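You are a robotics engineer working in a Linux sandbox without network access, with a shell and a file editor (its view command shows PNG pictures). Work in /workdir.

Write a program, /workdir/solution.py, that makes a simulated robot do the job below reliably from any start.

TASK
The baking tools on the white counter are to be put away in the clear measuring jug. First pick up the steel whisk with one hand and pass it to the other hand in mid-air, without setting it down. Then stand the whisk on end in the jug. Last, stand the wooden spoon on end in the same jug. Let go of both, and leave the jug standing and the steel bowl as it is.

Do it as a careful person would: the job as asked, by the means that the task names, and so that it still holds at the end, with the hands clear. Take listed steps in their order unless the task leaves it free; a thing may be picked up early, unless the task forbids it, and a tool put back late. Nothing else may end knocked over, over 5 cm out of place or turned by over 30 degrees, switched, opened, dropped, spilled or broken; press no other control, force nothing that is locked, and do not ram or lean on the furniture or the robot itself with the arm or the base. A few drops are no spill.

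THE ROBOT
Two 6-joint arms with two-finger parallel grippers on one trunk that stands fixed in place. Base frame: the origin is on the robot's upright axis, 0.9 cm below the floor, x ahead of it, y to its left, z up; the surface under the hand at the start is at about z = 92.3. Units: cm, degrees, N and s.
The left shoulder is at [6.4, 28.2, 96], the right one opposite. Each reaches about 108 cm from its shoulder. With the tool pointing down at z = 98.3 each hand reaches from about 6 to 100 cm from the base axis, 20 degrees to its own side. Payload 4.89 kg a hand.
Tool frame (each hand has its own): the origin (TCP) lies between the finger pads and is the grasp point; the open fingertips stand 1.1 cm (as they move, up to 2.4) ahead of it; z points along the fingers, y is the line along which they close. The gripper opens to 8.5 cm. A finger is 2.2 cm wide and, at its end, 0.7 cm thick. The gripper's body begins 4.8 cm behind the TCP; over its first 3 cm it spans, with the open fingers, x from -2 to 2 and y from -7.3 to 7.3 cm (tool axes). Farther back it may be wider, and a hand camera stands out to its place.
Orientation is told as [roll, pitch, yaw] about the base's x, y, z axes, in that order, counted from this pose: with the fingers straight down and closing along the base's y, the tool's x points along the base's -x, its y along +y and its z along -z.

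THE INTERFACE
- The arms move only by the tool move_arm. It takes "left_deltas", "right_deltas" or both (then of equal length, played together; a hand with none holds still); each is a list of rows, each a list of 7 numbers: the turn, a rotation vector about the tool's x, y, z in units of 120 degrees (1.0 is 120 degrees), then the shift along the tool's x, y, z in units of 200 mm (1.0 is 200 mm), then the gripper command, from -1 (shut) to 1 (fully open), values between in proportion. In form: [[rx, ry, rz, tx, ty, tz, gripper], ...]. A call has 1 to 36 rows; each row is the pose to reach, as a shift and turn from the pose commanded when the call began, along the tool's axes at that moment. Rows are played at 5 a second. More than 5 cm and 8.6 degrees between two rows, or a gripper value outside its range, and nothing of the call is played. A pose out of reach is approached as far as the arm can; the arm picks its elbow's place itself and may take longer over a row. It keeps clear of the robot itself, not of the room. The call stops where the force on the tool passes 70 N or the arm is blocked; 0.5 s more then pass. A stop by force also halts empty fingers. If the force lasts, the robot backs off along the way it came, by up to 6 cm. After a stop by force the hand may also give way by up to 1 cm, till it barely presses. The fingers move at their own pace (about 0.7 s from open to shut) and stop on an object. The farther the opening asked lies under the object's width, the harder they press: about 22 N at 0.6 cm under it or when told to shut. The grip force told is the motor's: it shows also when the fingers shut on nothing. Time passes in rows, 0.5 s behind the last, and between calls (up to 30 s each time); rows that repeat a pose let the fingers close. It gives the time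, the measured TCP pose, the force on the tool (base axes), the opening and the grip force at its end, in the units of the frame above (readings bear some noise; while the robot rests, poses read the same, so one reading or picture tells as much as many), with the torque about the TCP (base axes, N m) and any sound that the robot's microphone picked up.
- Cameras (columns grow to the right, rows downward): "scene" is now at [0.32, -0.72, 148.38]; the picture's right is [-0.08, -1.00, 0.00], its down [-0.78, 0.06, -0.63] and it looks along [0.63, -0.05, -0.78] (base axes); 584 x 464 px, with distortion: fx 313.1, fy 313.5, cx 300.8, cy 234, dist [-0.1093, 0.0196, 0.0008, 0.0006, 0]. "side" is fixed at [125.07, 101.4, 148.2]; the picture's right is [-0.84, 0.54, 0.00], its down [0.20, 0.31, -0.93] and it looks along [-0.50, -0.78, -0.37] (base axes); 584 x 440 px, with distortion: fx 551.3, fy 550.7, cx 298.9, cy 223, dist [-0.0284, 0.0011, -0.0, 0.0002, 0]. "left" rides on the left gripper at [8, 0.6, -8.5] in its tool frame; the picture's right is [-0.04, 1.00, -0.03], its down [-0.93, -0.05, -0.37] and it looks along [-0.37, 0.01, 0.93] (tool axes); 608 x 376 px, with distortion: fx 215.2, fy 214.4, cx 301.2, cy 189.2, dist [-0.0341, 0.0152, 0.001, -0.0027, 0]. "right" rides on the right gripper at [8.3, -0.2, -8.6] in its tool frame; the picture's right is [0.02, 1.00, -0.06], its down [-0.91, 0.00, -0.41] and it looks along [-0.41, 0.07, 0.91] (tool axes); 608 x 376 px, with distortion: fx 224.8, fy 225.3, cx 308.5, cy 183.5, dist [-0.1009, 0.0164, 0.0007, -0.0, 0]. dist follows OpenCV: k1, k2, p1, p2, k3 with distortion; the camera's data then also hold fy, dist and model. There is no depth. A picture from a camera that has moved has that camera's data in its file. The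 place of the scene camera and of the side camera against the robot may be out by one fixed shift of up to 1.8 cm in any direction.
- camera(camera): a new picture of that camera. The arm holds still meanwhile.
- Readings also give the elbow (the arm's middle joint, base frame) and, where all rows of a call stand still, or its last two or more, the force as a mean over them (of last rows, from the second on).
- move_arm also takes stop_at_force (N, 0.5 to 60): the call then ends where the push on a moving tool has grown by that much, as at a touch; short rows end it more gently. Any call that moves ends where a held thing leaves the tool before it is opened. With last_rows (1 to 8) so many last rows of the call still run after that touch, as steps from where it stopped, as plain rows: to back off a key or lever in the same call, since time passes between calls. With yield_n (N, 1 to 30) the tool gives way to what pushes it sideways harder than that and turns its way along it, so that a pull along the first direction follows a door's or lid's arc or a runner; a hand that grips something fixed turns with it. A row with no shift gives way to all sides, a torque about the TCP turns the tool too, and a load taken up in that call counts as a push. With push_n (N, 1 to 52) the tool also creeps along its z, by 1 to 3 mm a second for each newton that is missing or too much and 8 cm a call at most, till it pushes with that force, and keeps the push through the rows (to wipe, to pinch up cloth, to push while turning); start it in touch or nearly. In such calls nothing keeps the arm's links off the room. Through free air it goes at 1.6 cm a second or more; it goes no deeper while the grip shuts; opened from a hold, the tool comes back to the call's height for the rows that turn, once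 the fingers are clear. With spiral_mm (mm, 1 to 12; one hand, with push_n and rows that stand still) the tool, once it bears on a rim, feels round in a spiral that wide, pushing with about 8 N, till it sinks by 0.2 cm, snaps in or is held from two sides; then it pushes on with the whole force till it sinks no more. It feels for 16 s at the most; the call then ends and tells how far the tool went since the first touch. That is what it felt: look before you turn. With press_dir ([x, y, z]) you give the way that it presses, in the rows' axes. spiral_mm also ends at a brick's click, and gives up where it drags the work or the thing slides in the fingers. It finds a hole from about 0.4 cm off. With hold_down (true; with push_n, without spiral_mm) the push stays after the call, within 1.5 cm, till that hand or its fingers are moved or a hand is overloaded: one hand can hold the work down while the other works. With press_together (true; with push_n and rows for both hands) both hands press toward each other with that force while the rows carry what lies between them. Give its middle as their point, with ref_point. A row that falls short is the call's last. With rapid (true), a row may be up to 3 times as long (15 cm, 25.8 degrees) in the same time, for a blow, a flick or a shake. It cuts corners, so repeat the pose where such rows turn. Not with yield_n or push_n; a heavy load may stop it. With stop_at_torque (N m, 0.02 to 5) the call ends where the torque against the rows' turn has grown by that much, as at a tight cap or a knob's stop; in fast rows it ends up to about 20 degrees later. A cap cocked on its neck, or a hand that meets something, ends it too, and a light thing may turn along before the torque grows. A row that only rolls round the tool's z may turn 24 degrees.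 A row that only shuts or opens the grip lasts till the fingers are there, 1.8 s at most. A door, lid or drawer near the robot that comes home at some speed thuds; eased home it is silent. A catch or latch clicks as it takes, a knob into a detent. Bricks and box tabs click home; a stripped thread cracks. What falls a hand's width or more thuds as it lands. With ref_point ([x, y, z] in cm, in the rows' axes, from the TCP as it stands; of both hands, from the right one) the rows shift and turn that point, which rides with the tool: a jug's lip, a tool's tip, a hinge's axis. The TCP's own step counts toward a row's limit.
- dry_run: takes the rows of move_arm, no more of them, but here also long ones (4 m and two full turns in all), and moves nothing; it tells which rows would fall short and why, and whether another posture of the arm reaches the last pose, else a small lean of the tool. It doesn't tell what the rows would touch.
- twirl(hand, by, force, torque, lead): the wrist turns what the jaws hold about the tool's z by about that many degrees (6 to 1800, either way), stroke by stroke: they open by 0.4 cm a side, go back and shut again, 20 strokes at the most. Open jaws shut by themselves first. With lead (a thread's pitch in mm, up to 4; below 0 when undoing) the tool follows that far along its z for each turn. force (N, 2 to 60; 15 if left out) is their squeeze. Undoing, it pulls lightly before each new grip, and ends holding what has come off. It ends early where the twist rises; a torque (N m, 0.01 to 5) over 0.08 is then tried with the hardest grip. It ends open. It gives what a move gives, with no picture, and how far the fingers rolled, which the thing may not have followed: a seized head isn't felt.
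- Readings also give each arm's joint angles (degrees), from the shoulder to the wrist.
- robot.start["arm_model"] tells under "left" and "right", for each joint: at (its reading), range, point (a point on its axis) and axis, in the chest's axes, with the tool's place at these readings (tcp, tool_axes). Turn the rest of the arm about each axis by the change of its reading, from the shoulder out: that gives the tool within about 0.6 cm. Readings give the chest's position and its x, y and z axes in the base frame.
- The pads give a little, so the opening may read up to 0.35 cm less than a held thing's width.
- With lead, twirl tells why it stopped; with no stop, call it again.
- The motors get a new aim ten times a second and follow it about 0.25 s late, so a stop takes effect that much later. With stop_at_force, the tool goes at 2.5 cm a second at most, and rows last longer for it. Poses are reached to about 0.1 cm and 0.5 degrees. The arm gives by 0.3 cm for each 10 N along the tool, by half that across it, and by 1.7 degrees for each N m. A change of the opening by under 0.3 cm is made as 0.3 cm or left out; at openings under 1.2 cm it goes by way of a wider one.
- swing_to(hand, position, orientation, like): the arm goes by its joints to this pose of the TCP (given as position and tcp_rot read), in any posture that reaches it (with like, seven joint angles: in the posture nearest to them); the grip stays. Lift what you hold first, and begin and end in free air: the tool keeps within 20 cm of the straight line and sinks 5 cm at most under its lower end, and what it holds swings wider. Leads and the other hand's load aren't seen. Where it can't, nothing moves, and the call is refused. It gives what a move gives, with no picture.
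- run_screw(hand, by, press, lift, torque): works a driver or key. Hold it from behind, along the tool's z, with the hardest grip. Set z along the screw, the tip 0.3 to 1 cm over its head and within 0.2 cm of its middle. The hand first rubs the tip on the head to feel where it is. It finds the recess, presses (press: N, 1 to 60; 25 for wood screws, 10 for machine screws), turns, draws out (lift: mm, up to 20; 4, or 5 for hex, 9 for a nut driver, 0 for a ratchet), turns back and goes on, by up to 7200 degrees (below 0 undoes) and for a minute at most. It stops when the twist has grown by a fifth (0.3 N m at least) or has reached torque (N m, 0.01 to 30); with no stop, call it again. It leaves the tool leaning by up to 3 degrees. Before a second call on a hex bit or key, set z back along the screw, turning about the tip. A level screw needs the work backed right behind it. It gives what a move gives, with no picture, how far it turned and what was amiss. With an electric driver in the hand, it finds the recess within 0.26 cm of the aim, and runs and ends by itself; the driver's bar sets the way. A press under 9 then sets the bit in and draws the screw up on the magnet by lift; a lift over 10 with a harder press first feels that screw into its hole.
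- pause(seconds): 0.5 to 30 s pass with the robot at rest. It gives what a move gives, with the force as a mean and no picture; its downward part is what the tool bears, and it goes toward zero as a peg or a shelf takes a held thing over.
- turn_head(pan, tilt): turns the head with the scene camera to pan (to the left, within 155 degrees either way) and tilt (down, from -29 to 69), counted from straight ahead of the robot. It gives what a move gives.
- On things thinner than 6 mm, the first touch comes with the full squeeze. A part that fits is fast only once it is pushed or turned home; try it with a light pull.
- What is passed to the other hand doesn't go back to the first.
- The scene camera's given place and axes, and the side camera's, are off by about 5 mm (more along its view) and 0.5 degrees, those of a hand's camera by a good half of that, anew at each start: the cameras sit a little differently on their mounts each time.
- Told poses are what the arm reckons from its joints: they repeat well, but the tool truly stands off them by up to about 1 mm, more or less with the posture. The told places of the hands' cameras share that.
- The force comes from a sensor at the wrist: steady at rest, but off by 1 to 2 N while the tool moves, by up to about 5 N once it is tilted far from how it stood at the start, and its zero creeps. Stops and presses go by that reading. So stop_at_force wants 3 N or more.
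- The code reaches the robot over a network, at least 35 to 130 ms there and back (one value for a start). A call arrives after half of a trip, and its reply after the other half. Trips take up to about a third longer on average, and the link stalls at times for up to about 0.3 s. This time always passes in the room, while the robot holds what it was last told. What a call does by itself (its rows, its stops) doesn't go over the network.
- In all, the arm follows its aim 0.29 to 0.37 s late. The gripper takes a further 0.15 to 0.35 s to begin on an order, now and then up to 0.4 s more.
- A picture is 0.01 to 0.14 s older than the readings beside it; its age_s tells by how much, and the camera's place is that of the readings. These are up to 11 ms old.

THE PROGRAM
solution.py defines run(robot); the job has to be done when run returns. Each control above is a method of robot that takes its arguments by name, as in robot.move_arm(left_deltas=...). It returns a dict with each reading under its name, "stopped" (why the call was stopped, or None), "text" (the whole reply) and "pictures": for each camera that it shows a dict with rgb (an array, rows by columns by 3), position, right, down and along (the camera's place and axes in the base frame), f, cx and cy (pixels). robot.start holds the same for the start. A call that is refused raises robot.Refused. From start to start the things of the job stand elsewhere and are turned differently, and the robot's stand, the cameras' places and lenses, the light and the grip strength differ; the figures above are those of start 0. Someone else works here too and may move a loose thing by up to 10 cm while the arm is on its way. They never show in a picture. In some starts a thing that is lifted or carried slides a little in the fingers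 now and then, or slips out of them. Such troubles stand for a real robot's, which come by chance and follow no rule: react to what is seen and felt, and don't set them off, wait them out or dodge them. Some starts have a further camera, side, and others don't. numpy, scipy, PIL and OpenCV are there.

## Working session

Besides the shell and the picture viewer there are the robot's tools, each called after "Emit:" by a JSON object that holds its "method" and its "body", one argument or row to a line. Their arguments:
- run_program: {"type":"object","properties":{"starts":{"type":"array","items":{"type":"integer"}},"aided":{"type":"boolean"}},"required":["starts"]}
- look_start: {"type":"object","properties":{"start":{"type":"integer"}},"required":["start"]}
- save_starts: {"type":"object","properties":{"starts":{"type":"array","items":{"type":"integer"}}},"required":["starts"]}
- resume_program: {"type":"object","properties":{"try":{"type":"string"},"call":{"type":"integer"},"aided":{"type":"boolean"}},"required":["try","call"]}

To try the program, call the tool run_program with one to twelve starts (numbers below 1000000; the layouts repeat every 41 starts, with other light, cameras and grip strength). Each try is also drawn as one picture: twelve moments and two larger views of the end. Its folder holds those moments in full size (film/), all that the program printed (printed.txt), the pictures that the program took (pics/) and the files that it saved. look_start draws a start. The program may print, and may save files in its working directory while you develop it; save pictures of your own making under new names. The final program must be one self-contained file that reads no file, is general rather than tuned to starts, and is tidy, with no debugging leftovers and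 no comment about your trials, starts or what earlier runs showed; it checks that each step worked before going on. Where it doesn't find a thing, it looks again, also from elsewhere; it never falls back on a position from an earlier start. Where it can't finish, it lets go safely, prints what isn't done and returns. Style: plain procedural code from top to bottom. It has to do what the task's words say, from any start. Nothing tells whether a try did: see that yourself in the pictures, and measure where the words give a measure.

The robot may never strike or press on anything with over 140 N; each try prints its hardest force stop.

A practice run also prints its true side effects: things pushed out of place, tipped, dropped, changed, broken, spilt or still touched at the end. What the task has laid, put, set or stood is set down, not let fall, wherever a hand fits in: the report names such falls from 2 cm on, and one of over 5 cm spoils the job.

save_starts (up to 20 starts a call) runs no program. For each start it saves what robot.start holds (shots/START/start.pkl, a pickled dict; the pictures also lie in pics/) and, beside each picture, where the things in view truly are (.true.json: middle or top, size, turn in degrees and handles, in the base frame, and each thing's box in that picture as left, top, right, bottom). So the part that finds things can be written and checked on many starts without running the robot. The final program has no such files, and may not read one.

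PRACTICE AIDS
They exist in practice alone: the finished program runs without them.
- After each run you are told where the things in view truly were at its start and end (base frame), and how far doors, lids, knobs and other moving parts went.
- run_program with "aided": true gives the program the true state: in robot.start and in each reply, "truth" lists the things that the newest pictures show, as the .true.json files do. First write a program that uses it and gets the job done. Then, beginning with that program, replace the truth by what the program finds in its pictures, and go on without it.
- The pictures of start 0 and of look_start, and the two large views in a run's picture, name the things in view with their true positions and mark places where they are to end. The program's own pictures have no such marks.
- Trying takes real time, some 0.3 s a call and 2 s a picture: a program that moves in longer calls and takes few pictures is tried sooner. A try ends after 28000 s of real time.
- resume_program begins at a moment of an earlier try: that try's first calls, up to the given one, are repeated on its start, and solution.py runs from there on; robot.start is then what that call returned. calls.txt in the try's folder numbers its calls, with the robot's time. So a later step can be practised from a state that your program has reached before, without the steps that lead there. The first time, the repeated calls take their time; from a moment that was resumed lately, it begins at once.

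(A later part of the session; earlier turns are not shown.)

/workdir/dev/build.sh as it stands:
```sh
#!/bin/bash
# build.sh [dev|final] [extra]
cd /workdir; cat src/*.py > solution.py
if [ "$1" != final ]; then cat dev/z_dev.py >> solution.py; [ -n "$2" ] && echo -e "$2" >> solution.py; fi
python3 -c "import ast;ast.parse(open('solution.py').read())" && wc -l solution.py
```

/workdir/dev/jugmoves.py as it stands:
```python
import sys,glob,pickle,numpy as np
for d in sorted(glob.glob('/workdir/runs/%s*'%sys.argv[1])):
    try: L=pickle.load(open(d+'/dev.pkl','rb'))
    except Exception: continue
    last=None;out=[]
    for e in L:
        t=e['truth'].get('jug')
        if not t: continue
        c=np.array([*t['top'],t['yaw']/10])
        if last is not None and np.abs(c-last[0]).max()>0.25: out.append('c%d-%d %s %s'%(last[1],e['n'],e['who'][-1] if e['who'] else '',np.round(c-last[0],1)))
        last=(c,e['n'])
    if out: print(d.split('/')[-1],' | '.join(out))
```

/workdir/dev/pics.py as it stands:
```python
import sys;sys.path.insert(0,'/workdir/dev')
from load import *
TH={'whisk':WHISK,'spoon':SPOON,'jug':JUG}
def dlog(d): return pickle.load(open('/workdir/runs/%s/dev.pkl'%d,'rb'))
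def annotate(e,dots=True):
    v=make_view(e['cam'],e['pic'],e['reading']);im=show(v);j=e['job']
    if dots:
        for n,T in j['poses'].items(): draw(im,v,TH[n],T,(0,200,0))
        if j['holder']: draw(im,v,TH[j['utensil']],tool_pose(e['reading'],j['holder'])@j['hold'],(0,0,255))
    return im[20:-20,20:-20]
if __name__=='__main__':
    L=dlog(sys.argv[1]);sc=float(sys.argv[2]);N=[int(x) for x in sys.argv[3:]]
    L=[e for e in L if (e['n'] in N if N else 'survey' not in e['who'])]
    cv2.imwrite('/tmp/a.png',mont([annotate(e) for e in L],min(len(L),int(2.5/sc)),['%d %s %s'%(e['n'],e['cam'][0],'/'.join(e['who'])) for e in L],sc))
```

```bash
cd /workdir && cat src/j_run.py; cat dev/evalfind.py
```

```text
def attempt(job, step):
    """Runs a step; where a check in it fails, says so and leaves the job in the state that was reached."""
    try:
        step(job)
    except (RuntimeError, job.robot.Refused) as trouble:
        print("Trouble:", trouble)


def run(robot):
    start = robot.start
    job = SimpleNamespace(
        robot=robot, reading=start, random=np.random.default_rng(0), opening={hand: OPEN for hand in SIDE},
        sight={hand: line_of_sight(start, hand) for hand in SIDE},
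        ahead=(bearing(np.add(start["left_position"], start["right_position"])) + start["head pan, tilt"][0]) / 2,
        level=ARM_FOOT[2], room=np.full(MAP_SIZE, 50.0), top=None, inland=None, heights=None, mapped=set(),
        poses={}, lost={thing.name for thing in THINGS}, done=set(),
        utensil=None, plan=None, holder=None, hold=None, taker=None, rounds_since_grip=0)
    attempt(job, rise)
    for _ in range(24):
        attempt(job, lay_down if job.holder and job.rounds_since_grip >= 3 else put_away)
        attempt(job, free_hands)
        attempt(job, check_jug)
        job.rounds_since_grip += 1
        if len(job.done) == len(UTENSILS) or job.rounds_since_grip >= 7:
            break
    if job.holder:
        attempt(job, lay_down)
    attempt(job, stand_clear)
    for thing in UTENSILS:
        if thing.name in job.done:
            print("Done: the %s stands in the jug." % thing.name)
        else:
            print("Not done: the %s does not stand in the jug." % thing.name)
import sys,time;sys.path.insert(0,'/workdir/dev')
from pics import *
from multiprocessing import Pool
cv2.setNumThreads(1)
def all_surveys(): return surveys()+sorted(os.path.dirname(f) for f in glob.glob('/workdir/runs/*/dev.pkl'))
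def load_survey(d):
    if os.path.exists(d+'/log.pkl'):
        V,T,L=survey_views(d);return [v for v in V if v.name!='scene'],T
    L=pickle.load(open(d+'/dev.pkl','rb'))[:16];T={}
    for e in L: T.update(e['truth'])
    return [make_view(e['cam'],e['pic'],e['reading']) for e in L],T
def lying(th,T,z):
    if th is JUG: return resting(JUG,np.array(T['jug']['top'][:2]),z)
    t=T['whisk' if th is WHISK else 'wooden spoon'];a=t['yaw']+(1.8 if th is WHISK else 0);c=np.array(t['handles'][0])+hd(a)*(8 if th is WHISK else 6)
    return resting(th,np.array([c[0],c[1],a]),z)
def one(d):
    V,T=load_survey(d);z=T['whisk']['foot_top_z'][0];sq=plan_view(z,1.0)
    top=counter_top(V,z)&(np.minimum(*(np.linalg.norm(sq-foot(h),axis=-1) for h in SIDE))<116);o='%-6s'%d[14:].replace('_start','/')[1:];t=time.time()
    for th in [TH[n] for n in os.environ.get('TH','whisk spoon jug').split()]:
        U=lying(th,T,z);F,s=find(V,th,z,top);e=np.linalg.norm(carry(F,th.balls[:,:3])-carry(U,th.balls[:,:3]),axis=1).max()
        _,b=find(V,th,z,top&(np.linalg.norm(sq-place(U),axis=-1)>(25 if th is not JUG else 12)))
        o+=' %s%.2f(%.2f)%s'%(th.name[0],s,b,' ERR%.1f'%e if e>1.5 else '')
    return o.replace('0.','.')
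if __name__=='__main__':
    D=[d for d in all_surveys() if len(sys.argv)<2 or any(d.endswith(a) or a+'_' in d for a in sys.argv[1:])]
    with Pool(2) as p: R=p.map(one,D,1)
    for i in range(0,len(R),4): print(' | '.join(R[i:i+4]))
```

```bash
cd /workdir && ls runs | sed 's/_start.*//' | sort | uniq -c | tail -15; time TH=spoon OMP_NUM_THREADS=1 timeout 560 python3 dev/evalfind.py 025 029 020
```

```text
     10 019
     10 020
     10 021
     10 022
     10 024
      6 025
     10 026
      3 027
     10 029
     10 030
      1 032
      1 033
      1 034
      1 035
      1 036
20/236 s.86(.16) | 20/250 s.79(.05) | 20/251 s.77(.17) | 20/252 s.76(.13)
20/253 s.91(.16) | 20/254 s.66(.16) | 20/255 s.57(.11) | 20/256 s.88(.20)
20/257 s.81(.16) | 20/258 s.82(.21) | 25/268 s.72(.25) | 25/269 s.44(.16)
25/276 s.88(.13) | 25/289 s.59(.18) | 25/308 s.75(.10) | 25/310 s.74(.16)
29/412 s.64(.19) | 29/415 s.74(.13) | 29/418 s.81(.20) | 29/421 s.64(.19)
29/431 s.62(.07) | 29/432 s.58(.10) | 29/433 s.64(.21) | 29/440 s.72(.17)
29/525 s.80(.16) | 29/566 s.70(.08)
real	1m25.764s
user	2m45.125s
sys	0m2.120s
```

```bash
cd /workdir && cat src/e_find.py
```

```text
# ---------------------------------------------------------------- finding the whisk, the spoon and the jug

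def flanks(stations, radii, count):
    """Outline rows along both sides of a round body. A row holds an ellipsoid on the thing's axis (its station
    and three half-axes), the angle round it (0 toward the head, 90 to the side) and the body's taper."""
    s = np.linspace(stations[0], stations[-1], count)
    r = np.interp(s, stations, radii)
    return [(a, 0.01, b, b, side, taper) for a, b, taper in zip(s, r, np.gradient(r, s)) for side in (-90, 90)]


def rounding(station, half_axes, angles):
    return [(station, *half_axes, angle, 0) for angle in angles]


def beads(stations, radii, count):
    """Balls (x, y, z, radius) along a round body."""
    return [(s, 0, 0, np.interp(s, stations, radii)) for s in np.linspace(stations[0], stations[-1], count)]


WHISK = SimpleNamespace(
    name="whisk", thick=2.0, lying_height=1.96, lying_slope=3.9, least_score=0.3, least_in_jug=0.2,
    shaft=(-11.2, -3.4), balance=-3.4, end_grips={1: -11.2}, foot_back=1.2,
    balls=np.array(beads([-13.3, 2, 5, 7.5, 9.4, 11.8], [1.0, 1.0, 1.75, 2.4, 2.7, 2.65], 14)),
    outline=np.array(flanks([-12.6, -2.2], [1.0, 0.92], 9) + rounding(-13.1, (0.3, 1, 1), range(135, 226, 15))
                     + flanks([-0.8, 2, 5, 7.5, 9.4], [0.6, 1.0, 1.75, 2.4, 2.7], 9)
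                     + rounding(10.3, (4.1, 2.7, 2.7), range(-90, 91, 18))))
SPOON = SimpleNamespace(
    name="spoon", thick=1.25, lying_height=0.7, lying_slope=0.8, least_score=0.35, least_in_jug=0.3,
    shaft=(-13.0, 4.0), balance=1.0, end_grips={1: -12.6, -1: 11.0}, foot_back=0.0,
    balls=np.array(beads([-14.3, 14.25], [0.68, 0.7], 17)
                   + [(s, side * y, 0, 0.75) for s, y in ((8.6, 1.3), (10.7, 1.65), (12.8, 1.3)) for side in (-1, 1)]),
    outline=np.array(flanks([-14.2, 5.5], [0.68, 0.55], 14) + rounding(-14.5, (0.45, 0.68, 0.68), range(150, 211, 12))
                     + rounding(10.7, (4.25, 2.4, 0.7), range(-133, 134, 19))))
JUG = SimpleNamespace(
    name="jug", height=14.5, floor=0.4, floor_radius=4.6, rim_radius=5.8, least_score=0.42,
    balls=np.array([(4.5, 0, 0, 8.0)] + [(10.3, *6 * heading(a)[:2], 4.5) for a in range(0, 360, 45)]),
    outline=np.array(flanks([0.7, 13.5], [5.1, 6.0], 10) + rounding(0.1, (0.01, 4.9, 4.9), range(114, 247, 12))))
UTENSILS = (WHISK, SPOON)
THINGS = (WHISK, SPOON, JUG)


def outline(thing, T, eye):
    """A thing's outline seen from eye: points on its axis, the outline's points, and its outward directions."""
    R = T[..., :3, :3]
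    centres, half_axes, angle = thing.outline[:, :1] * X, thing.outline[:, 1:4], np.radians(thing.outline[:, 4:5])
    toward = unit((eye - place(T))[..., None, :] @ R - centres)
    side = unit(np.cross(toward, X))
    ahead = np.cross(side, toward)
    outward = unit(np.cos(angle) * ahead * col(np.linalg.norm(half_axes * side, axis=-1))
                   + np.sin(angle) * side * col(np.linalg.norm(half_axes * ahead, axis=-1)))
    back = np.clip(thing.outline[:, 5:] / np.maximum(ahead[..., :1], 0.01), -1, 1)
    outward = np.sqrt(1 - back ** 2) * outward - back * ahead
    edge = centres + half_axes * unit(half_axes * outward)
    return carry(T, centres), carry(T, edge), outward @ np.swapaxes(R, -1, -2)


def woodness(view, sigma):
    """How much each pixel looks like wood, which is paler and yellower where it is overexposed."""
    colour, pale = blur(view.colour, sigma), 0.6 * view.glare[..., 0] + 1.8 * view.glare[..., 1]
    warm = colour[..., 0] - colour[..., 2]
    green = colour[..., 1] - (colour[..., 0] + colour[..., 2]) / 2 - (0.07 + 0.15 * pale) * warm
    return ramp((1 + pale) * warm, 0.08, 0.45) * ramp(np.abs(green), 0.2, 0.1) * ramp(colour[..., 0], -1.1, -0.5)


def whiteness(colour):
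    return ramp(colour.mean(-1), -0.75, -0.45) * ramp(np.ptp(colour, axis=-1), 0.3, 0.18)


def streaks(grey, sigma):
    """Strength (0 to 1) and doubled direction of the lines and edges at each pixel."""
    grey = blur(grey, 0.7)
    gx, gy = cv2.Scharr(grey, -1, 1, 0) / 32, cv2.Scharr(grey, -1, 0, 1) / 32
    tensor = blur(np.stack([gx * gx + gy * gy, gx * gx - gy * gy, 2 * gx * gy], -1), 1.0)
    return blur(tensor / (tensor[..., :1] + 0.022 ** 2), sigma)


def steeliness(view):
    """How much each pixel looks like a part of something thin and grey on white ground."""
    disc = cv2.getStructuringElement(cv2.MORPH_ELLIPSE, (17, 17))
    ground = cv2.morphologyEx(blur(view.grey, 0.7), cv2.MORPH_CLOSE, disc)
    lines = streaks(view.grey - ground, 0.5)[..., 0]
    return lines * ramp(ground, -0.7, -0.4) * ramp(np.ptp(blur(view.colour, 1.5), axis=-1), 0.25, 0.12)


def marks(view, thing, near):
    """The image in which a thing's outline is looked for, smoothed to suit its distance."""
    sigma = round(max(0.6, 0.14 * view.focus / np.linalg.norm(near - view.eye)) * 2) / 2
    if (thing.name, sigma) not in view.marks:
        if thing is WHISK:
            image = np.dstack([streaks(view.grey, sigma), cv2.dilate(woodness(view, 1.5), None)])
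        elif thing is SPOON:
            image = blur(woodness(view, 0.6), sigma)
        else:
            image = blur(np.stack([view.grey, whiteness(view.colour)], -1), sigma + 0.3)
        view.marks[thing.name, sigma] = image.astype(np.float32)
    return view.marks[thing.name, sigma]


def evidence(view, thing, T):
    """For each outline point of each pose: how well the view bears it out, and whether the view shows it."""
    image = marks(view, thing, place(T).reshape(-1, 3).mean(0))
    centre, edge, outward = outline(thing, T, view.eye)
    at = project(view, edge)
    seen = sample(view.valid, at)
    step = (project(view, edge + 0.1 * outward) - at) * 10
    size = np.linalg.norm(step, axis=-1, keepdims=True)
    step = step * np.maximum(1, 3.2 / np.maximum(size, 0.1))
    if thing is WHISK:
        along = unit(project(view, edge + 0.1 * np.cross(outward, unit(edge - view.eye))) - at)
        facing = np.stack([np.full(along.shape[:-1], 0.15), along[..., 1] ** 2 - along[..., 0] ** 2,
                           -2 * along[..., 0] * along[..., 1], 0 * seen], -1)
        inner = sample(image, 0.35 * at + 0.65 * project(view, centre))
        lines = 0.75 * sample(image, at - 0.08 * step) + 0.25 * inner
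        beyond = sample(image, at + np.where(thing.outline[:, 4:5] > 90, 1.8, 1.0) * step)
        at_end = np.cos(np.radians(thing.outline[:, 4])) ** 2
        value = dot(lines, facing) - 0.7 * np.maximum(dot(beyond, facing), 0) - 0.9 * at_end * beyond[..., 0]
        seen = seen * (1 - 0.9 * lines[..., 3])
    elif thing is SPOON:
        value = sample(image, at - 0.4 * step) - sample(image, at + 0.45 * step)
    else:
        deep, inside, outside = (sample(image, at + k * step) for k in (-1.8, -0.4, 0.4))
        value = np.tanh((outside[..., 0] - inside[..., 0] + 0.4 * np.minimum(deep - inside, 0.05)[..., 0]) / 0.08)
        value = value * deep[..., 1] * outside[..., 1]
    return value, seen


def match(views, thing, T):
    total, shown = 0, 0
    for view in views:
        value, seen = evidence(view, thing, T)
        total, shown = total + np.mean(value * seen, -1), shown + np.mean(seen, -1)
    return total / np.maximum(shown, 0.6 * len(views))


def best_views(views, thing, T, count):
    """The views that show most of the thing, and show it largest. The clear jug does not show in full glare."""
    shown = []
    for view in views:
        pixels = project(view, outline(thing, T, view.eye)[1])
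        blank = thing is JUG and sample(view.glare, pixels).min(-1).mean() > 0.6
        shown.append(0.0 if blank else sample(view.valid, pixels).mean())
    order = np.argsort([-s ** 2 * v.focus / np.linalg.norm(v.eye - place(T)) for s, v in zip(shown, views)])
    return [views[i] for i in order[:count] if shown[i] > 0.45]


def climb(random, score, start, spread, rounds=9, tries=120):
    """Seeks the values near start that score highest, by ever narrower random tries."""
    best, spread, top = np.array(start, float), np.array(spread, float), 0.0
    for _ in range(rounds):
        values = best + spread * random.normal(size=(tries, len(best))) * col(np.arange(tries) > 0)
        scores = score(values)
        best, top, spread = values[scores.argmax()], scores.max(), spread * 0.7
    return best, top


def resting(thing, values, level):
    """Poses of a thing on the counter, from x, y and (for a utensil) its heading."""
    spot = values[..., :1] * X + values[..., 1:2] * Y + level * UP
    if thing is JUG:
        return pose_from(spot, X, UP)
    return pose_from(spot + thing.lying_height * UP, UP, heading(values[..., 2])) @ turn(Y, -thing.lying_slope)


def fit(views, thing, pose_of, start, spread):
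    """The values near start whose pose fits the views best, and its score. Each hand's camera sits a little off
    in its own way, so the two may disagree by a small shift."""
    T = pose_of(np.array(start, float))
    groups = {hand: best_views([v for v in views if v.name == hand], thing, T, 3) for hand in SIDE}
    groups = {hand: own for hand, own in groups.items() if own}
    if not groups:
        return np.array(start, float), 0.0

    def score(values):
        poses, apart, change = pose_of(values[:, 3:]), values[:, :3], (values[:, 3:] - start) / spread
        found = [match(own, thing, shift(SIDE[hand] * apart) @ poses) for hand, own in groups.items()]
        return np.mean(found, 0) - 0.12 * dot(apart, apart) - 0.006 * np.abs(change).sum(-1)

    values, top = climb(np.random.default_rng(0), score, [0, 0, 0, *start], [0.25, 0.25, 0.25, *spread])
    return values[3:], float(top)


def fit_resting(views, thing, start, level):
    values, score = fit(views, thing, lambda values: resting(thing, values, level), start, [0.8, 0.8, 2.5][:len(start)])
    return resting(thing, values, level), score


def plan_view(level, pixel):
    x, y = np.meshgrid(*(np.arange(0, size, pixel) for size in MAP_SIZE[:2]), indexing="ij")
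    return np.stack([x + MAP_CORNER[0], y + MAP_CORNER[1], np.full(x.shape, level)], -1)


def seen_from_above(views, images, points):
    total, shown = 0, 0
    for view, image in zip(views, images):
        pixels = project(view, points)
        seen = sample(view.valid, pixels)
        total, shown = total + sample(image, pixels) * seen, shown + seen
    return total / np.maximum(shown, 1)


def peaks(scores, apart, count):
    rows, cols = np.nonzero((scores == ndimage.maximum_filter(scores, apart)) & (scores > 0))
    return [(rows[i], cols[i]) for i in np.argsort(-scores[rows, cols])[:count]]


def utensil_guesses(views, thing, level, allowed):
    """Likely places and headings of a lying utensil: its shape slid over a plan of the counter."""
    points = plan_view(level + thing.lying_height, 0.5)
    plan = seen_from_above(views, [woodness(v, 0.3) if thing is SPOON else steeliness(v) for v in views], points)
    headings, scores = np.arange(0, 360, 5.0), []
    for angle in headings:
        centre, edge, outward = outline(thing, turn(UP, angle), 1000 * UP)
        shape = np.zeros((75, 75), np.float32)
        for spots, weight in ((centre, 0.5), (edge - 0.3 * outward, 0.5), (edge + 1.6 * outward, -1)):
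            np.add.at(shape, tuple(np.round(spots[:, :2] * 2 + 37).astype(int).T), weight)
        scores.append(cv2.filter2D(plan, -1, blur(shape, 0.7)))
    scores = np.array(scores)
    best = scores.max(0) * np.kron(allowed, np.ones((2, 2)))
    return [(*points[i, j, :2], headings[scores[:, i, j].argmax()] + flip)
            for i, j in peaks(best, 9, 5) for flip in (0, 180)]


def jug_guesses(views, level, allowed):
    points = plan_view(level, 1.0)
    total, shown = np.zeros(allowed.shape), np.zeros(allowed.shape)
    for view in views:
        value, seen = evidence(view, JUG, resting(JUG, points[allowed], level))
        scores = np.zeros(allowed.shape)
        scores[allowed] = np.mean(value * seen, -1)
        total += ndimage.maximum_filter(scores, 2)
        shown[allowed] += np.mean(seen, -1)
    return [points[i, j, :2] - 0.5 for i, j in peaks(total / np.maximum(shown, 0.6 * len(views)), 5, 8)]


def fits_along(views, thing, T, level):
    """Fits from a resting pose and, as a utensil looks much the same when slid along itself, from such poses."""
    if thing is JUG:
        return [fit_resting(views, thing, place(T)[:2], level)]
    return [fit_resting(views, thing, (*(place(T) + s * axis(T, 0))[:2], bearing(axis(T, 0))), level)
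            for s in (0, -3.5, 3.5, -7, 7)]


def doubt(views, thing, T):
    """What speaks against a fit. Glassware and bags have outlines like the jug's, but are not plain within them. The
    counter's edge is a line like a utensil's, but has dark ground beside it. The whisk has no wood in it."""
    doubts = []
    for view in best_views(views, thing, T, 5):
        centre, edge, outward = outline(thing, T, view.eye)
        if thing is JUG:
            lines = sample(streaks(view.grey, 1.0)[..., 0], project(view, (centre + edge) / 2))
            doubts.append(ramp(lines.mean(), 0.25, 0.65))
        else:
            beside = sample(view.colour, project(view, edge + 1.6 * outward))
            wood = sample(woodness(view, 0.3), project(view, centre)) if thing is WHISK else 0
            doubts.append(np.mean(1 - whiteness(beside) + wood))
    return 0.35 * np.median(doubts + [1])


def find(views, thing, level, allowed):
    """The pose in which the thing rests on the allowed squares of the counter, and how well that is borne out."""
    guesses = jug_guesses(views, level, allowed) if thing is JUG else utensil_guesses(views, thing, level, allowed)
    fits = [fit_resting(views, thing, guess, level) for guess in guesses]
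    if not fits:
        return None, 0.0
    likeliest = np.argmax([score - doubt(views, thing, T) - 0.005 * rank for rank, (T, score) in enumerate(fits)])
    T, score = max(fits_along(views, thing, fits[likeliest][0], level), key=lambda found: found[1])
    for view in views:
        view.marks.clear()
    return T, score - doubt(views, thing, T)


def counter_top(views, level):
    """The squares of the map that belong to the white counter, as far as the arms could matter."""
    points = plan_view(level, 1.0)
    near = np.minimum(*(np.linalg.norm(points - foot(hand), axis=-1) for hand in SIDE)) < 130
    white = seen_from_above(views, [ramp(v.grey, -0.4, -0.2) for v in views], points) > 0.78
    white = ndimage.binary_opening(white & near, iterations=3)
    labels, _ = ndimage.label(ndimage.binary_dilation(white, iterations=3))
    largest = np.bincount(labels[labels > 0], minlength=2).argmax()
    top = np.zeros(white.shape, np.uint8)
    return cv2.fillConvexPoly(top, cv2.convexHull(np.argwhere(((labels == largest) & white).T).astype(np.int32)), 1) > 0
```

```bash
cd /workdir && bash dev/build.sh dev && cat dev/z_dev.py | head -60
```

```text
1621 solution.py


# ================================================================ DEV ONLY
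import pickle, signal, time, traceback, copy, sys
np.set_printoptions(precision=1, suppress=True, linewidth=200)
LOG, CUR = [], {}
import builtins, re
_TR = open("trace.txt", "w")
def tr(*a):
    _TR.write(re.sub(" +", " ", " ".join(str(x) for x in a)).replace("np.float64", "").replace("[ ", "[").replace(" ]", "]") + "\n"); _TR.flush()
def _t(): return "[%.0f c%d cpu%.0f]" % (CUR.get("t", 0), CUR.get("n", 0), time.process_time())
def _things(r):
    t = r.get("truth") or []
    return {x["name"]: x for x in (t if isinstance(t, list) else t["things"])}
def print(*a):
    tr(_t(), "##", *a); CUR["p"] = CUR.get("p", 0) + 1
    if not str(a[0]).startswith("Done") and CUR["p"] < 7 or str(a[0]).startswith("Not"): builtins.print("c%d" % CUR.get("n", 0), *[str(x)[:60] for x in a if x != "Trouble:"])
class Spy:
    def __init__(s, robot): s.r = robot; s.start = robot.start; s.Refused = robot.Refused; CUR["r"] = robot.start
    def move_arm(s, **k):
        r = s.r.move_arm(**k); CUR.update(r=r, t=r["time_s"], n=CUR.get("n", 0) + 1)
        h = "left" if "left_deltas" in k else "right"
        who = [f.name for f in traceback.extract_stack() if f.name not in ("w", "play", "move_arm")][-2:]
        if "survey" not in who:
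            tr(_t(), h[0], "/".join(who), len(k[h + "_deltas"]), np.array(r[h + "_position"]), "F", np.array(r[h + "_ft_force"]), "w", r["left_grip_width"], r["right_grip_width"], re.sub(r"stopped in |\(\w+ hand\)|the force on the tool changed by as much as was asked|; the commanded.*", "", r["stopped"] or ""), [l for l in r["text"].split("\n") if l.split(":")[0] not in s.start and l.strip() and not re.search("joints allow|mean force|stopped in", l)] or "")
        return r
    def camera(s, camera):
        r = s.r.camera(camera=camera); CUR["n"] = CUR.get("n", 0) + 1
        who = [f.name for f in traceback.extract_stack() if f.name in ("survey", "seek", "pick_up", "pass_over", "stand_in_jug", "check_jug", "grip_lying", "draw_nearer", "aim_at_jug")]
        j = CUR["job"]
        LOG.append(dict(who=who, cam=camera, pic=r["pictures"][camera], truth=_things(r), reading={k: v for k, v in CUR["r"].items() if k != "pictures"}, n=CUR["n"],
                        job=copy.deepcopy(dict(poses=j.poses, level=j.level, holder=j.holder, hold=j.hold, utensil=j.utensil and j.utensil.name))))
        CUR.setdefault("truth", {}).update(_things(r))
        return r
    def __getattr__(s, k): return getattr(s.r, k)
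def _true(name):
    t = CUR.get("truth", {}).get({"spoon": "wooden spoon"}.get(name, name))
    if not t: return None
    if name == "jug": return np.array(t["top"]) - 0.4 * UP, UP
    c, h = np.array(t["centre"]), np.array(t["handles"][0])
    return c, unit(c - h), h, t["tilt"]
def _cmp(name, T):
    t = _true(name)
    if t is None: return "%s at %s" % (name, place(T))
    if name == "jug": return "jug at %s err %s" % (place(T), place(T) - t[0])
    s = -8.0 if name == "whisk" else -6.0
    return "%s at %s dir %s errH %s errC %s" % (name, place(T), axis(T, 0), T[:3, :3].T @ (place(T) + s * axis(T, 0) - t[2]), T[:3, :3].T @ (place(T) - t[0]))
def _wrap(name, before=None, after=None):
    f = globals().get(name)
    if f is None: return
    def w(*a, **k):
        if a and hasattr(a[0], "robot"): CUR["job"] = a[0]
        if before: before(*a, **k)
        r = f(*a, **k)
        if after: after(r, *a, **k)
        return r
    globals()[name] = w
def _save_job(j):
    d = {k: v for k, v in vars(j).items() if k not in ("robot", "room", "utensil", "views")}; d["heights_"] = (j.room == 0).sum(-1).astype(np.uint8)
    pickle.dump(d, open("job.pkl", "wb"))
```

Emit:
{"method": "run_program", "body": {
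  "starts": [458,453,457,452,402,269],
  "aided": true
}}

```text
start 458: the program ran to its end; ended at 256 s after 114 calls; force stops 0; side effects: none; picture: runs/037_start458/film.png
truly, at the start (base frame, cm): whisk middle [57.1, -2.5, 93.7], turned 81.0 degrees; jug top [77.9, 16.1, 91.4], turned 3.0 degrees; wooden spoon middle [59.8, -28.9, 91.8], turned -165.0 degrees; tumbler middle [62.3, -45.4, 95.6], turned -21.0 degrees; can of soup middle [73.4, -2.8, 96.5], turned -114.0 degrees; measuring jug middle [79.4, 16.2, 98.3], turned 3.0 degrees
truly, at the end (base frame, cm): whisk middle [73.3, 16.4, 103.0], turned 5.0 degrees; jug top [78.0, 16.1, 91.4], turned 3.0 degrees; wooden spoon middle [82.0, 14.0, 104.5], turned 5.0 degrees; tumbler middle [62.3, -45.4, 95.6], turned -21.0 degrees
truly, parts that move: top peninsula drawer slides from 0 (shut) to 380 (open) mm: 0 at the start, 0 to 0 on the way, 0 at the end

start 453: the program ran to its end; ended at 260 s after 116 calls; force stops 0; side effects: none; picture: runs/037_start453/film.png
truly, at the start (base frame, cm): whisk middle [81.4, -1.1, 94.2], turned 31.0 degrees; jug top [96.3, 18.6, 91.9], turned 49.0 degrees; wooden spoon middle [103.0, -6.5, 92.3], turned 91.0 degrees; candy-striped tree ornament middle [70.7, 13.0, 100.3], turned 169.0 degrees
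truly, at the end (base frame, cm): whisk middle [93.3, 20.0, 104.7], turned -48.0 degrees; jug top [96.1, 18.5, 91.9], turned 47.0 degrees; wooden spoon middle [95.9, 22.8, 105.0], turned 123.0 degrees
truly, parts that move: top peninsula drawer slides from 0 (shut) to 380 (open) mm: 0 at the start, 0 to 0 on the way, 0 at the end

start 457: the program ran to its end; ended at 291 s after 131 calls; force stops 0; side effects: none; picture: runs/037_start457/film.png
truly, at the start (base frame, cm): whisk middle [56.9, -16.9, 95.0], turned 124.0 degrees; jug top [83.6, 23.0, 92.7], turned 112.0 degrees; wooden spoon middle [83.4, -0.4, 93.1], turned 40.0 degrees; tumbler middle [66.9, 7.0, 96.9], turned -136.0 degrees; measuring jug middle [83.1, 24.3, 99.6], turned 112.0 degrees; lid middle [77.6, -35.5, 102.4], turned -113.0 degrees
truly, at the end (base frame, cm): whisk middle [81.0, 20.5, 105.1], turned 45.0 degrees; jug top [83.6, 23.0, 92.7], turned 112.0 degrees; wooden spoon middle [81.5, 27.2, 106.1], turned 77.0 degrees; lid middle [77.6, -35.5, 102.4], turned -113.0 degrees
truly, parts that move: top peninsula drawer slides from 0 (shut) to 380 (open) mm: 0 at the start, 0 to 0 on the way, 0 at the end; middle peninsula drawer slides from 0 (shut) to 380 (open) mm: 0 at the start, 0 to 0 on the way, 0 at the end
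c84 the fingers missed the spoon

start 452: the program ran to its end; ended at 294 s after 124 calls; force stops 0; side effects: none; picture: runs/037_start452/film.png
truly, at the start (base frame, cm): whisk middle [55.7, -11.1, 95.0], turned 43.0 degrees; jug top [103.5, 7.8, 92.7], turned 130.0 degrees; wooden spoon middle [77.7, -20.2, 93.1], turned 19.0 degrees
truly, at the end (base frame, cm): whisk middle [100.1, 8.4, 105.2], turned -21.0 degrees; jug top [103.5, 7.8, 92.7], turned 130.0 degrees; wooden spoon middle [100.0, 11.4, 107.0], turned -8.0 degrees
truly, parts that move: top peninsula drawer slides from 0 (shut) to 380 (open) mm: 0 at the start, 0 to 0 on the way, 0 at the end
c79 the spoon is not where it was

start 402: the program ran to its end; ended at 300 s after 135 calls; force stops 0; side effects: none; picture: runs/037_start402/film.png
truly, at the start (base frame, cm): whisk middle [50.7, -12.5, 93.8], turned 74.0 degrees; jug top [104.8, 19.0, 91.6], turned -20.0 degrees; wooden spoon middle [86.2, 1.8, 92.0], turned 54.0 degrees; tomato ketchup bottle flip lid middle [70.3, 10.2, 111.2], turned to -0.0 degrees (shut 0.0, open 150.0); tomato ketchup bottle middle [70.3, 10.2, 101.0], turned 81.0 degrees
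truly, at the end (base frame, cm): whisk middle [101.4, 20.4, 103.8], turned -28.0 degrees; jug top [104.6, 19.1, 91.6], turned -19.0 degrees; wooden spoon middle [101.3, 22.3, 104.6], turned 166.0 degrees; tomato ketchup bottle flip lid middle [70.3, 10.2, 111.2], turned to -0.0 degrees (shut 0.0, open 150.0)
truly, parts that move: tomato ketchup bottle flip lid turns from 0 (shut) to 150 (open) degrees: -0 at the start, -0 to -0 on the way, -0 at the end; top peninsula drawer slides from 0 (shut) to 380 (open) mm: 0 at the start, 0 to 0 on the way, 0 at the end; middle peninsula drawer slides from 0 (shut) to 380 (open) mm: -0 at the start, -0 to -0 on the way, -0 at the end
c39 the whisk is not where it was

start 269: the program ran to its end; ended at 341 s after 152 calls; force stops 0; side effects: none; picture: runs/037_start269/film.png
truly, at the start (base frame, cm): whisk middle [78.6, 39.6, 93.1], turned -56.0 degrees; jug top [71.8, 76.4, 90.8], turned -19.0 degrees; wooden spoon middle [59.8, 60.0, 91.2], turned -175.0 degrees; gingerbread ornament middle [37.3, 77.0, 98.5], turned -83.0 degrees; lid middle [57.8, 33.6, 100.8], turned 7.0 degrees; measuring jug middle [73.2, 75.9, 97.7], turned -19.0 degrees; choc spread jar middle [57.8, 33.6, 95.9], turned 7.0 degrees
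truly, at the end (base frame, cm): whisk middle [70.2, 79.5, 103.4], turned -73.0 degrees; jug top [71.8, 76.6, 90.8], turned -18.0 degrees; wooden spoon middle [75.7, 74.9, 103.8], turned -53.0 degrees; lid middle [57.8, 33.6, 100.8], turned 7.0 degrees; gingerbread ornament middle [37.3, 77.0, 98.5], turned -83.0 degrees; choc spread jar middle [57.8, 33.6, 95.9], turned 7.0 degrees
truly, parts that move: top peninsula drawer slides from 0 (shut) to 380 (open) mm: 0 at the start, 0 to 0 on the way, 0 at the end; middle peninsula drawer slides from 0 (shut) to 380 (open) mm: 0 at the start, 0 to 0 on the way, 0 at the end
c73 the whisk slipped out of the fingers
```

```bash
cd /workdir && grep -n -E "c(7[5-9]|8[0-9]|9[0-9]) " runs/037_start457/trace.txt | cut -c1-220 | head -50; for r in 458 453 457 452 402 269; do grep -c "met something\|no room" runs/037_start$r/trace.txt; done; OMP_NUM_THREADS=1 python3 dev/jugmoves.py 037
```

```text
76:[154 c75 cpu34] r grip_lying/travel 18 [79.1 -2.8 106.9] F [-0.8 -0.1 0.8] w 8.53 8.53 
77:[154 c76 cpu35] confirm True 0.96 0.91 0.86 0.50 0.59 spoon at [83.4 -0.4 93.] dir [0.8 0.6 0.] errH [-0. 0. -0.] errC [-0. 0. -0.1]
78:[158 c77 cpu35] r feel_way/glide 6 [82.4 -1.3 100.8] F [-1.2 0.1 -0.3] w 8.53 4.28 
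79:[158 c78 cpu35] confirm True 0.97 0.93 0.93 0.57 0.61 spoon at [83.3 -0.5 93.] dir [0.8 0.6 0.] errH [-0.2 0. -0.] errC [-0.2 -0. -0.1]
80:[162 c79 cpu35] r grip_lying/glide 5 [83. -0.8 95.4] F [-0.9 -0.5 0.4] w 8.53 4.28 
81:[164 c80 cpu35] r grip_lying/glide 21 [83. -0.7 94.8] F [-0.6 -1.2 0.5] w 8.53 4.28 row 9 : 
82:[165 c81 cpu35] r grip_lying/glide 3 [83. -0.8 95.1] F [-1. -0.2 -0.1] w 8.53 4.28 
83:[167 c82 cpu35] r grip_lying/set_grip 5 [83.1 -0.8 95.1] F [-0.4 -0.3 0.] w 8.53 1.88 
84:[169 c83 cpu35] r grip_lying/glide 3 [82.9 -0.7 95.] F [-1.4 -0.6 0.1] w 8.53 1.88 
85:[171 c84 cpu35] r grip_lying/set_grip 5 [82.9 -0.7 95.] F [-1.5 -0.5 0.3] w 8.53 0.0 
86:[171 c84 cpu35] ## Trouble: the fingers missed the spoon
87:[173 c85 cpu35] r free_hands/set_grip 5 [82.9 -0.7 95.] F [-1.7 -0.4 0.3] w 8.53 3.0 
88:[176 c86 cpu35] r back_off/glide 7 [81.8 -1.9 103.9] F [-1.5 -0.1 -0.2] w 8.53 3.0 
89:[180 c87 cpu35] r park/travel 21 [47.4 -38.3 131.1] F [-0.2 -0.4 0.] w 8.53 3.0 
90:[180 c87 cpu35] SEEK spoon
92:[184 c88 cpu35] r look_from/travel 15 [69.5 1.5 127.2] F [-1.6 1.6 -1.1] w 8.53 8.53 
94:[187 c90 cpu35] r look_from/travel 7 [77.6 -13. 126.7] F [-1.7 -0.6 0.5] w 8.53 8.53 
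96:[187 c91 cpu37] seek spoon at [89.9 -2.9 93.] dir [0.8 0.6 0.] errH [0.3 0. -0.] errC [0.4 -0. -0.1]
97:[187 c91 cpu41] plan spoon right end -1 pass True [-2.9 13.1 -0.5 -0.7] cost 4.9
98:[195 c92 cpu41] r grip_lying/travel 8 [82.1 -7.2 107.] F [-1.1 0. -0.1] w 8.53 8.53 
99:[195 c93 cpu41] confirm True 0.94 0.87 0.90 0.41 0.43 spoon at [89.9 -2.9 93.] dir [0.8 0.6 0.] errH [0.3 0. -0.] errC [0.4 -0. -0.1]
100:[199 c94 cpu41] r feel_way/glide 7 [86. -5.7 100.8] F [-0.9 -0.6 0.5] w 8.53 4.28 
101:[199 c95 cpu42] confirm True 0.95 0.82 0.90 0.56 0.45 spoon at [89.9 -2.9 93.] dir [0.8 0.6 0.] errH [0.3 -0. -0.] errC [0.4 -0. -0.1]
102:[202 c96 cpu42] r grip_lying/glide 6 [87.1 -5. 95.4] F [-1.1 0. 0.1] w 8.53 4.28 
103:[205 c97 cpu42] r grip_lying/glide 21 [87.3 -4.9 94.8] F [-1.6 0.4 0.8] w 8.53 4.32 row 9 : 
104:[206 c98 cpu42] r grip_lying/glide 3 [87.2 -5. 95.2] F [-1.3 -0.3 -0.5] w 8.53 4.28 
105:[208 c99 cpu42] r grip_lying/set_grip 5 [87.2 -5. 95.2] F [-1. -0.5 -0.5] w 8.53 1.88 
0
0
0
0
0
0
```

```bash
cd /workdir && bash dev/build.sh final && cp solution.py dev/final_v5.py && awk 'length>120' solution.py; python3 -m pyflakes solution.py 2>/dev/null; cat src/a_kin.py src/b_body.py src/c_view.py src/d_map.py
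```

```text
1540 solution.py
"""Puts the whisk (passed from hand to hand) and then the wooden spoon into the measuring jug.

The hand cameras survey the counter: stereo gives its height and what stands in the way, and outline models give
the whisk, the spoon and the jug. Grips and ways are searched with a ball model of the arms. Each step is checked
by sight, touch or the grip's width, and where one fails, the job goes on from what is then found.

Lengths are in cm and angles in degrees. A pose is a 4 x 4 matrix in the base frame. A utensil's
own frame has its origin at its middle and x toward its head; z is up while it lies flat.
"""
from types import SimpleNamespace

import cv2
import numpy as np
from scipy import ndimage
from scipy.spatial.transform import Rotation

X, Y, UP = np.eye(3)
SIDE = {"left": 1.0, "right": -1.0}
OTHER = {"left": "right", "right": "left"}
OPEN = 8.5

# The left arm; the right one is its mirror image.
ARM_FOOT = np.array([6.0, 42.0, 96.0])
UPPER_ARM, FOREARM, WRIST_LINK, HAND_LENGTH, WRIST_OFFSET = 42.5, 39.2, 10.0, 24.2, 13.4
JOINT_LOW = np.array([-100.0, -50.0, 9.0, -60.0, 18.0, -172.0])
JOINT_HIGH = np.array([100.0, 100.0, 150.0, 240.0, 158.0, 172.0])


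# ---------------------------------------------------------------- geometry

def unit(v):
    v = np.asarray(v, float)
    return v / np.maximum(np.linalg.norm(v, axis=-1, keepdims=True), 1e-9)


def dot(a, b):
    return np.sum(a * b, axis=-1)


def col(a):
    return np.asarray(a, float)[..., None]


def ramp(value, low, high):
    return np.clip((value - low) / (high - low), 0, 1)


def heading(degrees):
    a = np.radians(degrees)
    return np.stack([np.cos(a), np.sin(a), np.zeros_like(a)], -1)


def bearing(v):
    return np.degrees(np.arctan2(v[..., 1], v[..., 0]))


def pose_from(origin, z, x):
    """Poses with this z axis, and with their x axis as near to x as that allows."""
    origin, z, x = np.broadcast_arrays(np.asarray(origin, float), unit(z), np.asarray(x, float))
    x = unit(x - col(dot(x, z)) * z)
    T = np.zeros(origin.shape[:-1] + (4, 4))
    T[..., :3, :] = np.stack([x, np.cross(z, x), z, origin], -1)
    T[..., 3, 3] = 1
    return T


def shift(v):
    return pose_from(v, UP, X)


def turn(axis, degrees):
    v = unit(axis) * col(np.radians(degrees))
    R = Rotation.from_rotvec(v.reshape(-1, 3)).as_matrix().reshape(v.shape + (3,))
    return pose_from(np.zeros(3), R[..., 2], R[..., 0])


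def place(T):
    return T[..., :3, 3]


def axis(T, i):
    return T[..., :3, i]


def carry(T, points):
    return points @ np.swapaxes(T[..., :3, :3], -1, -2) + place(T)[..., None, :]


def grid(*ranges):
    return [g.ravel() for g in np.meshgrid(*ranges, indexing="ij")]


def foot(hand):
    return ARM_FOOT * [1, SIDE[hand], 1]


def joints_for(hand, T):
    """Joint angles (elbow up) for tool poses; NaN where a pose is out of reach."""
    mirror = np.array([1, SIDE[hand], 1])
    x, z = axis(T, 0) * mirror, axis(T, 2) * mirror
    wrist = place(T) * mirror - HAND_LENGTH * z - ARM_FOOT
    with np.errstate(invalid="ignore"):
        swing = bearing(wrist) + np.degrees(np.arcsin(WRIST_OFFSET / np.hypot(wrist[..., 0], wrist[..., 1])))
        out, across = heading(swing), heading(swing + 90)
        pitch = np.arctan2(-dot(z, out), -z[..., 2])
        link = col(np.cos(pitch)) * out - col(np.sin(pitch)) * UP
        end = wrist - WRIST_LINK * link
        a, b = dot(end, out), end[..., 2]
        bend = np.arccos((a * a + b * b - UPPER_ARM ** 2 - FOREARM ** 2) / (2 * UPPER_ARM * FOREARM))
        lean = np.arctan2(a, b) - np.arctan2(FOREARM * np.sin(bend), UPPER_ARM + FOREARM * np.cos(bend))
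        roll = np.arctan2(dot(x, np.cross(z, link)), -dot(x, link))
        q = np.degrees(np.stack([-np.radians(swing), lean, bend, lean + bend - pitch,
                                 np.arccos(-dot(z, across)), roll], -1))
    return np.where(((q > JOINT_LOW) & (q < JOINT_HIGH)).all(-1, keepdims=True), q, np.nan)


def arm_at(hand, q):
    """Tool poses for joint angles, and the corners of the arm from the shoulder to the wrist."""
    out, across = heading(-q[..., 0]), heading(90 - q[..., 0])
    lean, bend, nod, tilt, roll = (col(np.radians(q[..., i])) for i in range(1, 6))
    pitch = lean + bend - nod
    link = np.cos(pitch) * out - np.sin(pitch) * UP
    z = -np.cos(tilt) * across - np.sin(tilt) * (np.sin(pitch) * out + np.cos(pitch) * UP)
    x = np.sin(roll) * np.cross(z, link) - np.cos(roll) * link
    elbow = ARM_FOOT + UPPER_ARM * (np.sin(lean) * out + np.cos(lean) * UP)
    end = elbow + FOREARM * (np.sin(lean + bend) * out + np.cos(lean + bend) * UP)
    inward = -WRIST_OFFSET * across
    wrist = end + inward + WRIST_LINK * link
    corners = np.stack([ARM_FOOT + inward, elbow + inward, elbow, end, end + inward, wrist], -2)
    mirror = np.array([1, SIDE[hand], 1])
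    return pose_from((wrist + HAND_LENGTH * z) * mirror, z * mirror, x * mirror), corners * mirror


def hand_balls(opening):
    """Balls (x, y, z, radius) round a gripper and its camera, in the tool frame; the fingertips come first."""
    gap = opening / 2
    ahead = fingertips_ahead(opening)
    balls = [(0, s * (gap + 0.3), ahead - back, 1.1) for back in (1.0, 3.0) for s in (-1, 1)]
    balls += [(0, s * y, z, r) for s in (-1, 1)
              for y, z, r in ((gap + 1.2, ahead - 5.6, 2.0), (3.4 + 0.45 * gap, -7.0, 2.2), (4.6, -9.5, 2.2))]
    balls += [(0, 0, -8.0, 3.2), (8.6, 0, -9.8, 3.5), (4.8, 0, -12.5, 2.5)]
    balls += [(0, 0, -z, 4.5) for z in (12, 16, 20, 24.5)]
    return np.array(balls, float)


def fingertips_ahead(opening):
    return np.sqrt(5.7 ** 2 - (opening / 2 - 0.6) ** 2) - 3.3


def moved_balls(T, balls):
    points = carry(T, balls[:, :3])
    return np.concatenate([points, np.broadcast_to(balls[:, 3:], points.shape[:-1] + (1,))], -1)


def arm_balls(hand, q, opening):
    """Balls round the hand and the whole arm, in the base frame."""
    T, corners = arm_at(hand, q)
    parts = [moved_balls(T, hand_balls(opening))]
    for link, steps, radius in ((0, np.linspace(0.4, 1, 5), 6.0), (1, [-0.1, 0.4, 0.8], 6.0),
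                                (2, np.linspace(0.12, 1, 8), 4.5), (3, [-0.1, 0.35, 0.7], 4.5),
                                (4, [-0.15, 0.25, 0.65], 4.5)):
        a, b = corners[..., link, None, :], corners[..., link + 1, None, :]
        points = a + col(steps) * (b - a)
        parts.append(np.concatenate([points, np.full(points.shape[:-1] + (1,), radius)], -1))
    return np.concatenate(parts, -2)


def tool_pose(reading, hand):
    R = Rotation.from_euler("xyz", reading[hand + "_tcp_rot"], degrees=True).as_matrix()
    return pose_from(reading[hand + "_position"], -R[:, 2], -R[:, 0])


def joint_angles(reading, hand):
    return np.delete(reading[hand + "_joint angles"], 2)


# ---------------------------------------------------------------- pictures

def blur(image, sigma):
    return cv2.GaussianBlur(image, (0, 0), sigma)


def project(view, points):
    p = (points - view.eye) @ view.matrix.T
    return np.where(p[..., 2:] > 1, p[..., :2] / np.maximum(p[..., 2:], 1), -1e4)


def sample(image, pixels):
    """Image values at pixel positions of any shape; 0 outside the image."""
    flat = pixels.reshape(-1, 2).astype(np.float32)
    padded = np.pad(flat, ((0, -len(flat) % 4096), (0, 0))).reshape(-1, 4096, 2)
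    values = cv2.remap(image, padded, None, cv2.INTER_LINEAR).reshape((-1,) + image.shape[2:])
    return values[:len(flat)].reshape(pixels.shape[:-1] + image.shape[2:])


def hide_robot(view, reading):
    """Takes the robot's own hands and arms out of the view's valid pixels."""
    dome = unit(np.column_stack(grid([-1, 0, 1], [-1, 0, 1], [-1, 0, 1])))
    for hand in SIDE:
        opening = reading[hand + "_grip_width"]
        balls = arm_balls(hand, joint_angles(reading, hand), opening)
        shapes = list(balls[:, None, :3] + 1.15 * balls[:, None, 3:] * dome)
        if hand == view.name:
            gap, tip = opening / 2, fingertips_ahead(opening)
            boxes = [((-2.4, 2.4), (-7.5, 7.5), (-7, -4.5))]
            for s in (-1, 1):
                boxes += [((-1.4, 1.4), (s * (gap - 0.3), s * (gap + 1.1)), (tip - 4.5, tip + 0.3)),
                          ((-2.2, 2.2), (s * (gap - 1.2), s * (gap + 3.4)), (-7, tip - 3.6))]
            shapes = shapes[len(hand_balls(opening)):]
            shapes += [carry(tool_pose(reading, hand), np.column_stack(grid(*box))) for box in boxes]
        for shape in shapes:
            pixels = project(view, shape)
            pixels = pixels[np.abs(pixels).max(1) < 5000]
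            if len(pixels) > 2:
                cv2.fillConvexPoly(view.valid, cv2.convexHull(pixels.astype(np.int32)), 0)


def make_view(name, picture, reading):
    """A picture freed of distortion, with its colours counted from the counter's white. Its glare tells, from
    0 to 1, which colours are overexposed."""
    border = 30
    rgb = picture["rgb"].astype(np.float32)
    lens = np.array([[picture["f"], 0, picture["cx"]], [0, picture.get("fy", picture["f"]), picture["cy"]], [0, 0, 1]])
    ideal = lens + np.outer([border, border, 0], UP)
    size = (rgb.shape[1] + 2 * border, rgb.shape[0] + 2 * border)
    u, v = cv2.initUndistortRectifyMap(lens, np.array(picture.get("dist", np.zeros(5)), float), None, ideal, size,
                                       cv2.CV_32FC1)
    valid = (u > 1) & (v > 1) & (u < rgb.shape[1] - 2) & (v < rgb.shape[0] - 2)
    rgb = np.maximum(cv2.remap(rgb, u, v, cv2.INTER_CUBIC, borderMode=cv2.BORDER_REPLICATE), 0) + 12
    view = SimpleNamespace(name=name, eye=np.array(picture["position"], float), valid=valid.astype(np.float32),
                           focus=picture["f"], marks={}, glare=blur(ramp(rgb - 12, 240, 252), 1.0),
                           matrix=ideal @ np.array([picture["right"], picture["down"], picture["along"]]))
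    hide_robot(view, reading)
    light = rgb.mean(-1)
    low, high = np.percentile(light[valid], [80, 97])
    view.colour = np.log(rgb / np.median(rgb[valid & (light >= low) & (light <= high)], axis=0))
    view.grey = view.colour.mean(-1)
    return view


# ---------------------------------------------------------------- the counter and what stands on it

def stereo_points(view, others):
    """Points in space for the textured pixels of a view, by sweeping level planes through its neighbours."""
    def pattern(v):
        small = cv2.pyrDown(v.grey + 0.5 * (v.colour[..., 2] - v.colour[..., 0]))
        valid = cv2.erode(v.valid[::2, ::2], np.ones((5, 5)))
        detail = small - blur(small, 1.6)
        return detail / np.sqrt(blur(detail * detail, 2.0) + 0.008 ** 2) * valid, valid

    def window(image):
        return cv2.blur(image, (7, 7))

    half = np.diag([0.5, 0.5, 1.0])
    to_ray = np.linalg.inv(half @ view.matrix)
    own, own_valid = pattern(view)
    own_power = window(own * own)
    patterns = [pattern(v) for v in others]
    nearness = np.linspace(1 / 150, 1 / 14, 96)
    scores = []
    for near in nearness:
        first, second = np.zeros_like(own), np.zeros_like(own)
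        for v, (image, _) in zip(others, patterns):
            warp = half @ v.matrix @ (np.eye(3) - near * np.outer(view.eye - v.eye, UP)) @ to_ray
            image = cv2.warpPerspective(image, warp, own.shape[::-1], flags=cv2.INTER_LINEAR | cv2.WARP_INVERSE_MAP)
            match = 2 * window(own * image) / (own_power + window(image * image) + 0.02)
            first, second = np.maximum(first, match), np.maximum(second, np.minimum(first, match))
        scores.append((first + second) / 2)
    scores = np.array(scores)
    best = scores.argmax(0)
    rows, cols = np.nonzero((scores.max(0) > 0.68) & (own_valid > 0) & (np.abs(own) > 0.25)
                            & (best > 0) & (best < len(nearness) - 1))
    best, scores = best[rows, cols], scores[:, rows, cols]
    below, peak, above = (scores[best + k, np.arange(len(best))] for k in (-1, 0, 1))
    rival = np.where(np.abs(col(np.arange(len(nearness))) - best) > 3, scores, -1).max(0, initial=-1)
    level = best + 0.5 * (below - above) / (below - 2 * peak + above - 1e-6)
    rays = np.column_stack([cols, rows, np.ones(len(rows))]) @ to_ray.T
    keep = (peak - rival > 0.08) & (unit(rays)[:, 2] < -0.2)
    drop = 1 / np.interp(level[keep], np.arange(len(nearness)), nearness)
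    return view.eye - rays[keep] * col(drop / rays[keep, 2])


def stereo_clouds(views):
    clouds = []
    for view in views:
        others = sorted((v for v in views if v.name == view.name and v is not view),
                        key=lambda v: np.linalg.norm(v.eye - view.eye))
        clouds.append(stereo_points(view, others[:4]))
    return clouds


def counter_level(views, clouds):
    """The height at which most points lie, as the mean over the two hand cameras."""
    edges = np.arange(80, 104, 0.1)
    levels = []
    for hand in SIDE:
        z = np.concatenate([cloud[:, 2] for view, cloud in zip(views, clouds) if view.name == hand])
        levels.append(edges[ndimage.gaussian_filter1d(np.histogram(z, edges)[0] * 1.0, 3).argmax()] + 0.05)
    return float(np.mean(levels))


MAP_CORNER = np.array([10.0, -100.0])
MAP_SIZE = (130, 220, 64)


def height_map(clouds, level):
    """For each square cm of the counter, how high something stands on it."""
    votes = np.zeros(MAP_SIZE, np.uint8)
    hits = np.zeros(MAP_SIZE, np.uint8)
    for cloud in clouds:
        cells = np.round(cloud - [*MAP_CORNER, level]).astype(int)
        cells = cells[((cells >= [0, 0, 4]) & (cells < MAP_SIZE)).all(1)]
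        seen = np.zeros(MAP_SIZE, np.uint8)
        seen[tuple(cells.T)] = 1
        hits += seen
        votes += ndimage.maximum_filter(seen, 3)
    return (((votes >= 3) & (hits >= 2)) * np.arange(MAP_SIZE[2])).max(-1).astype(np.float32)
```

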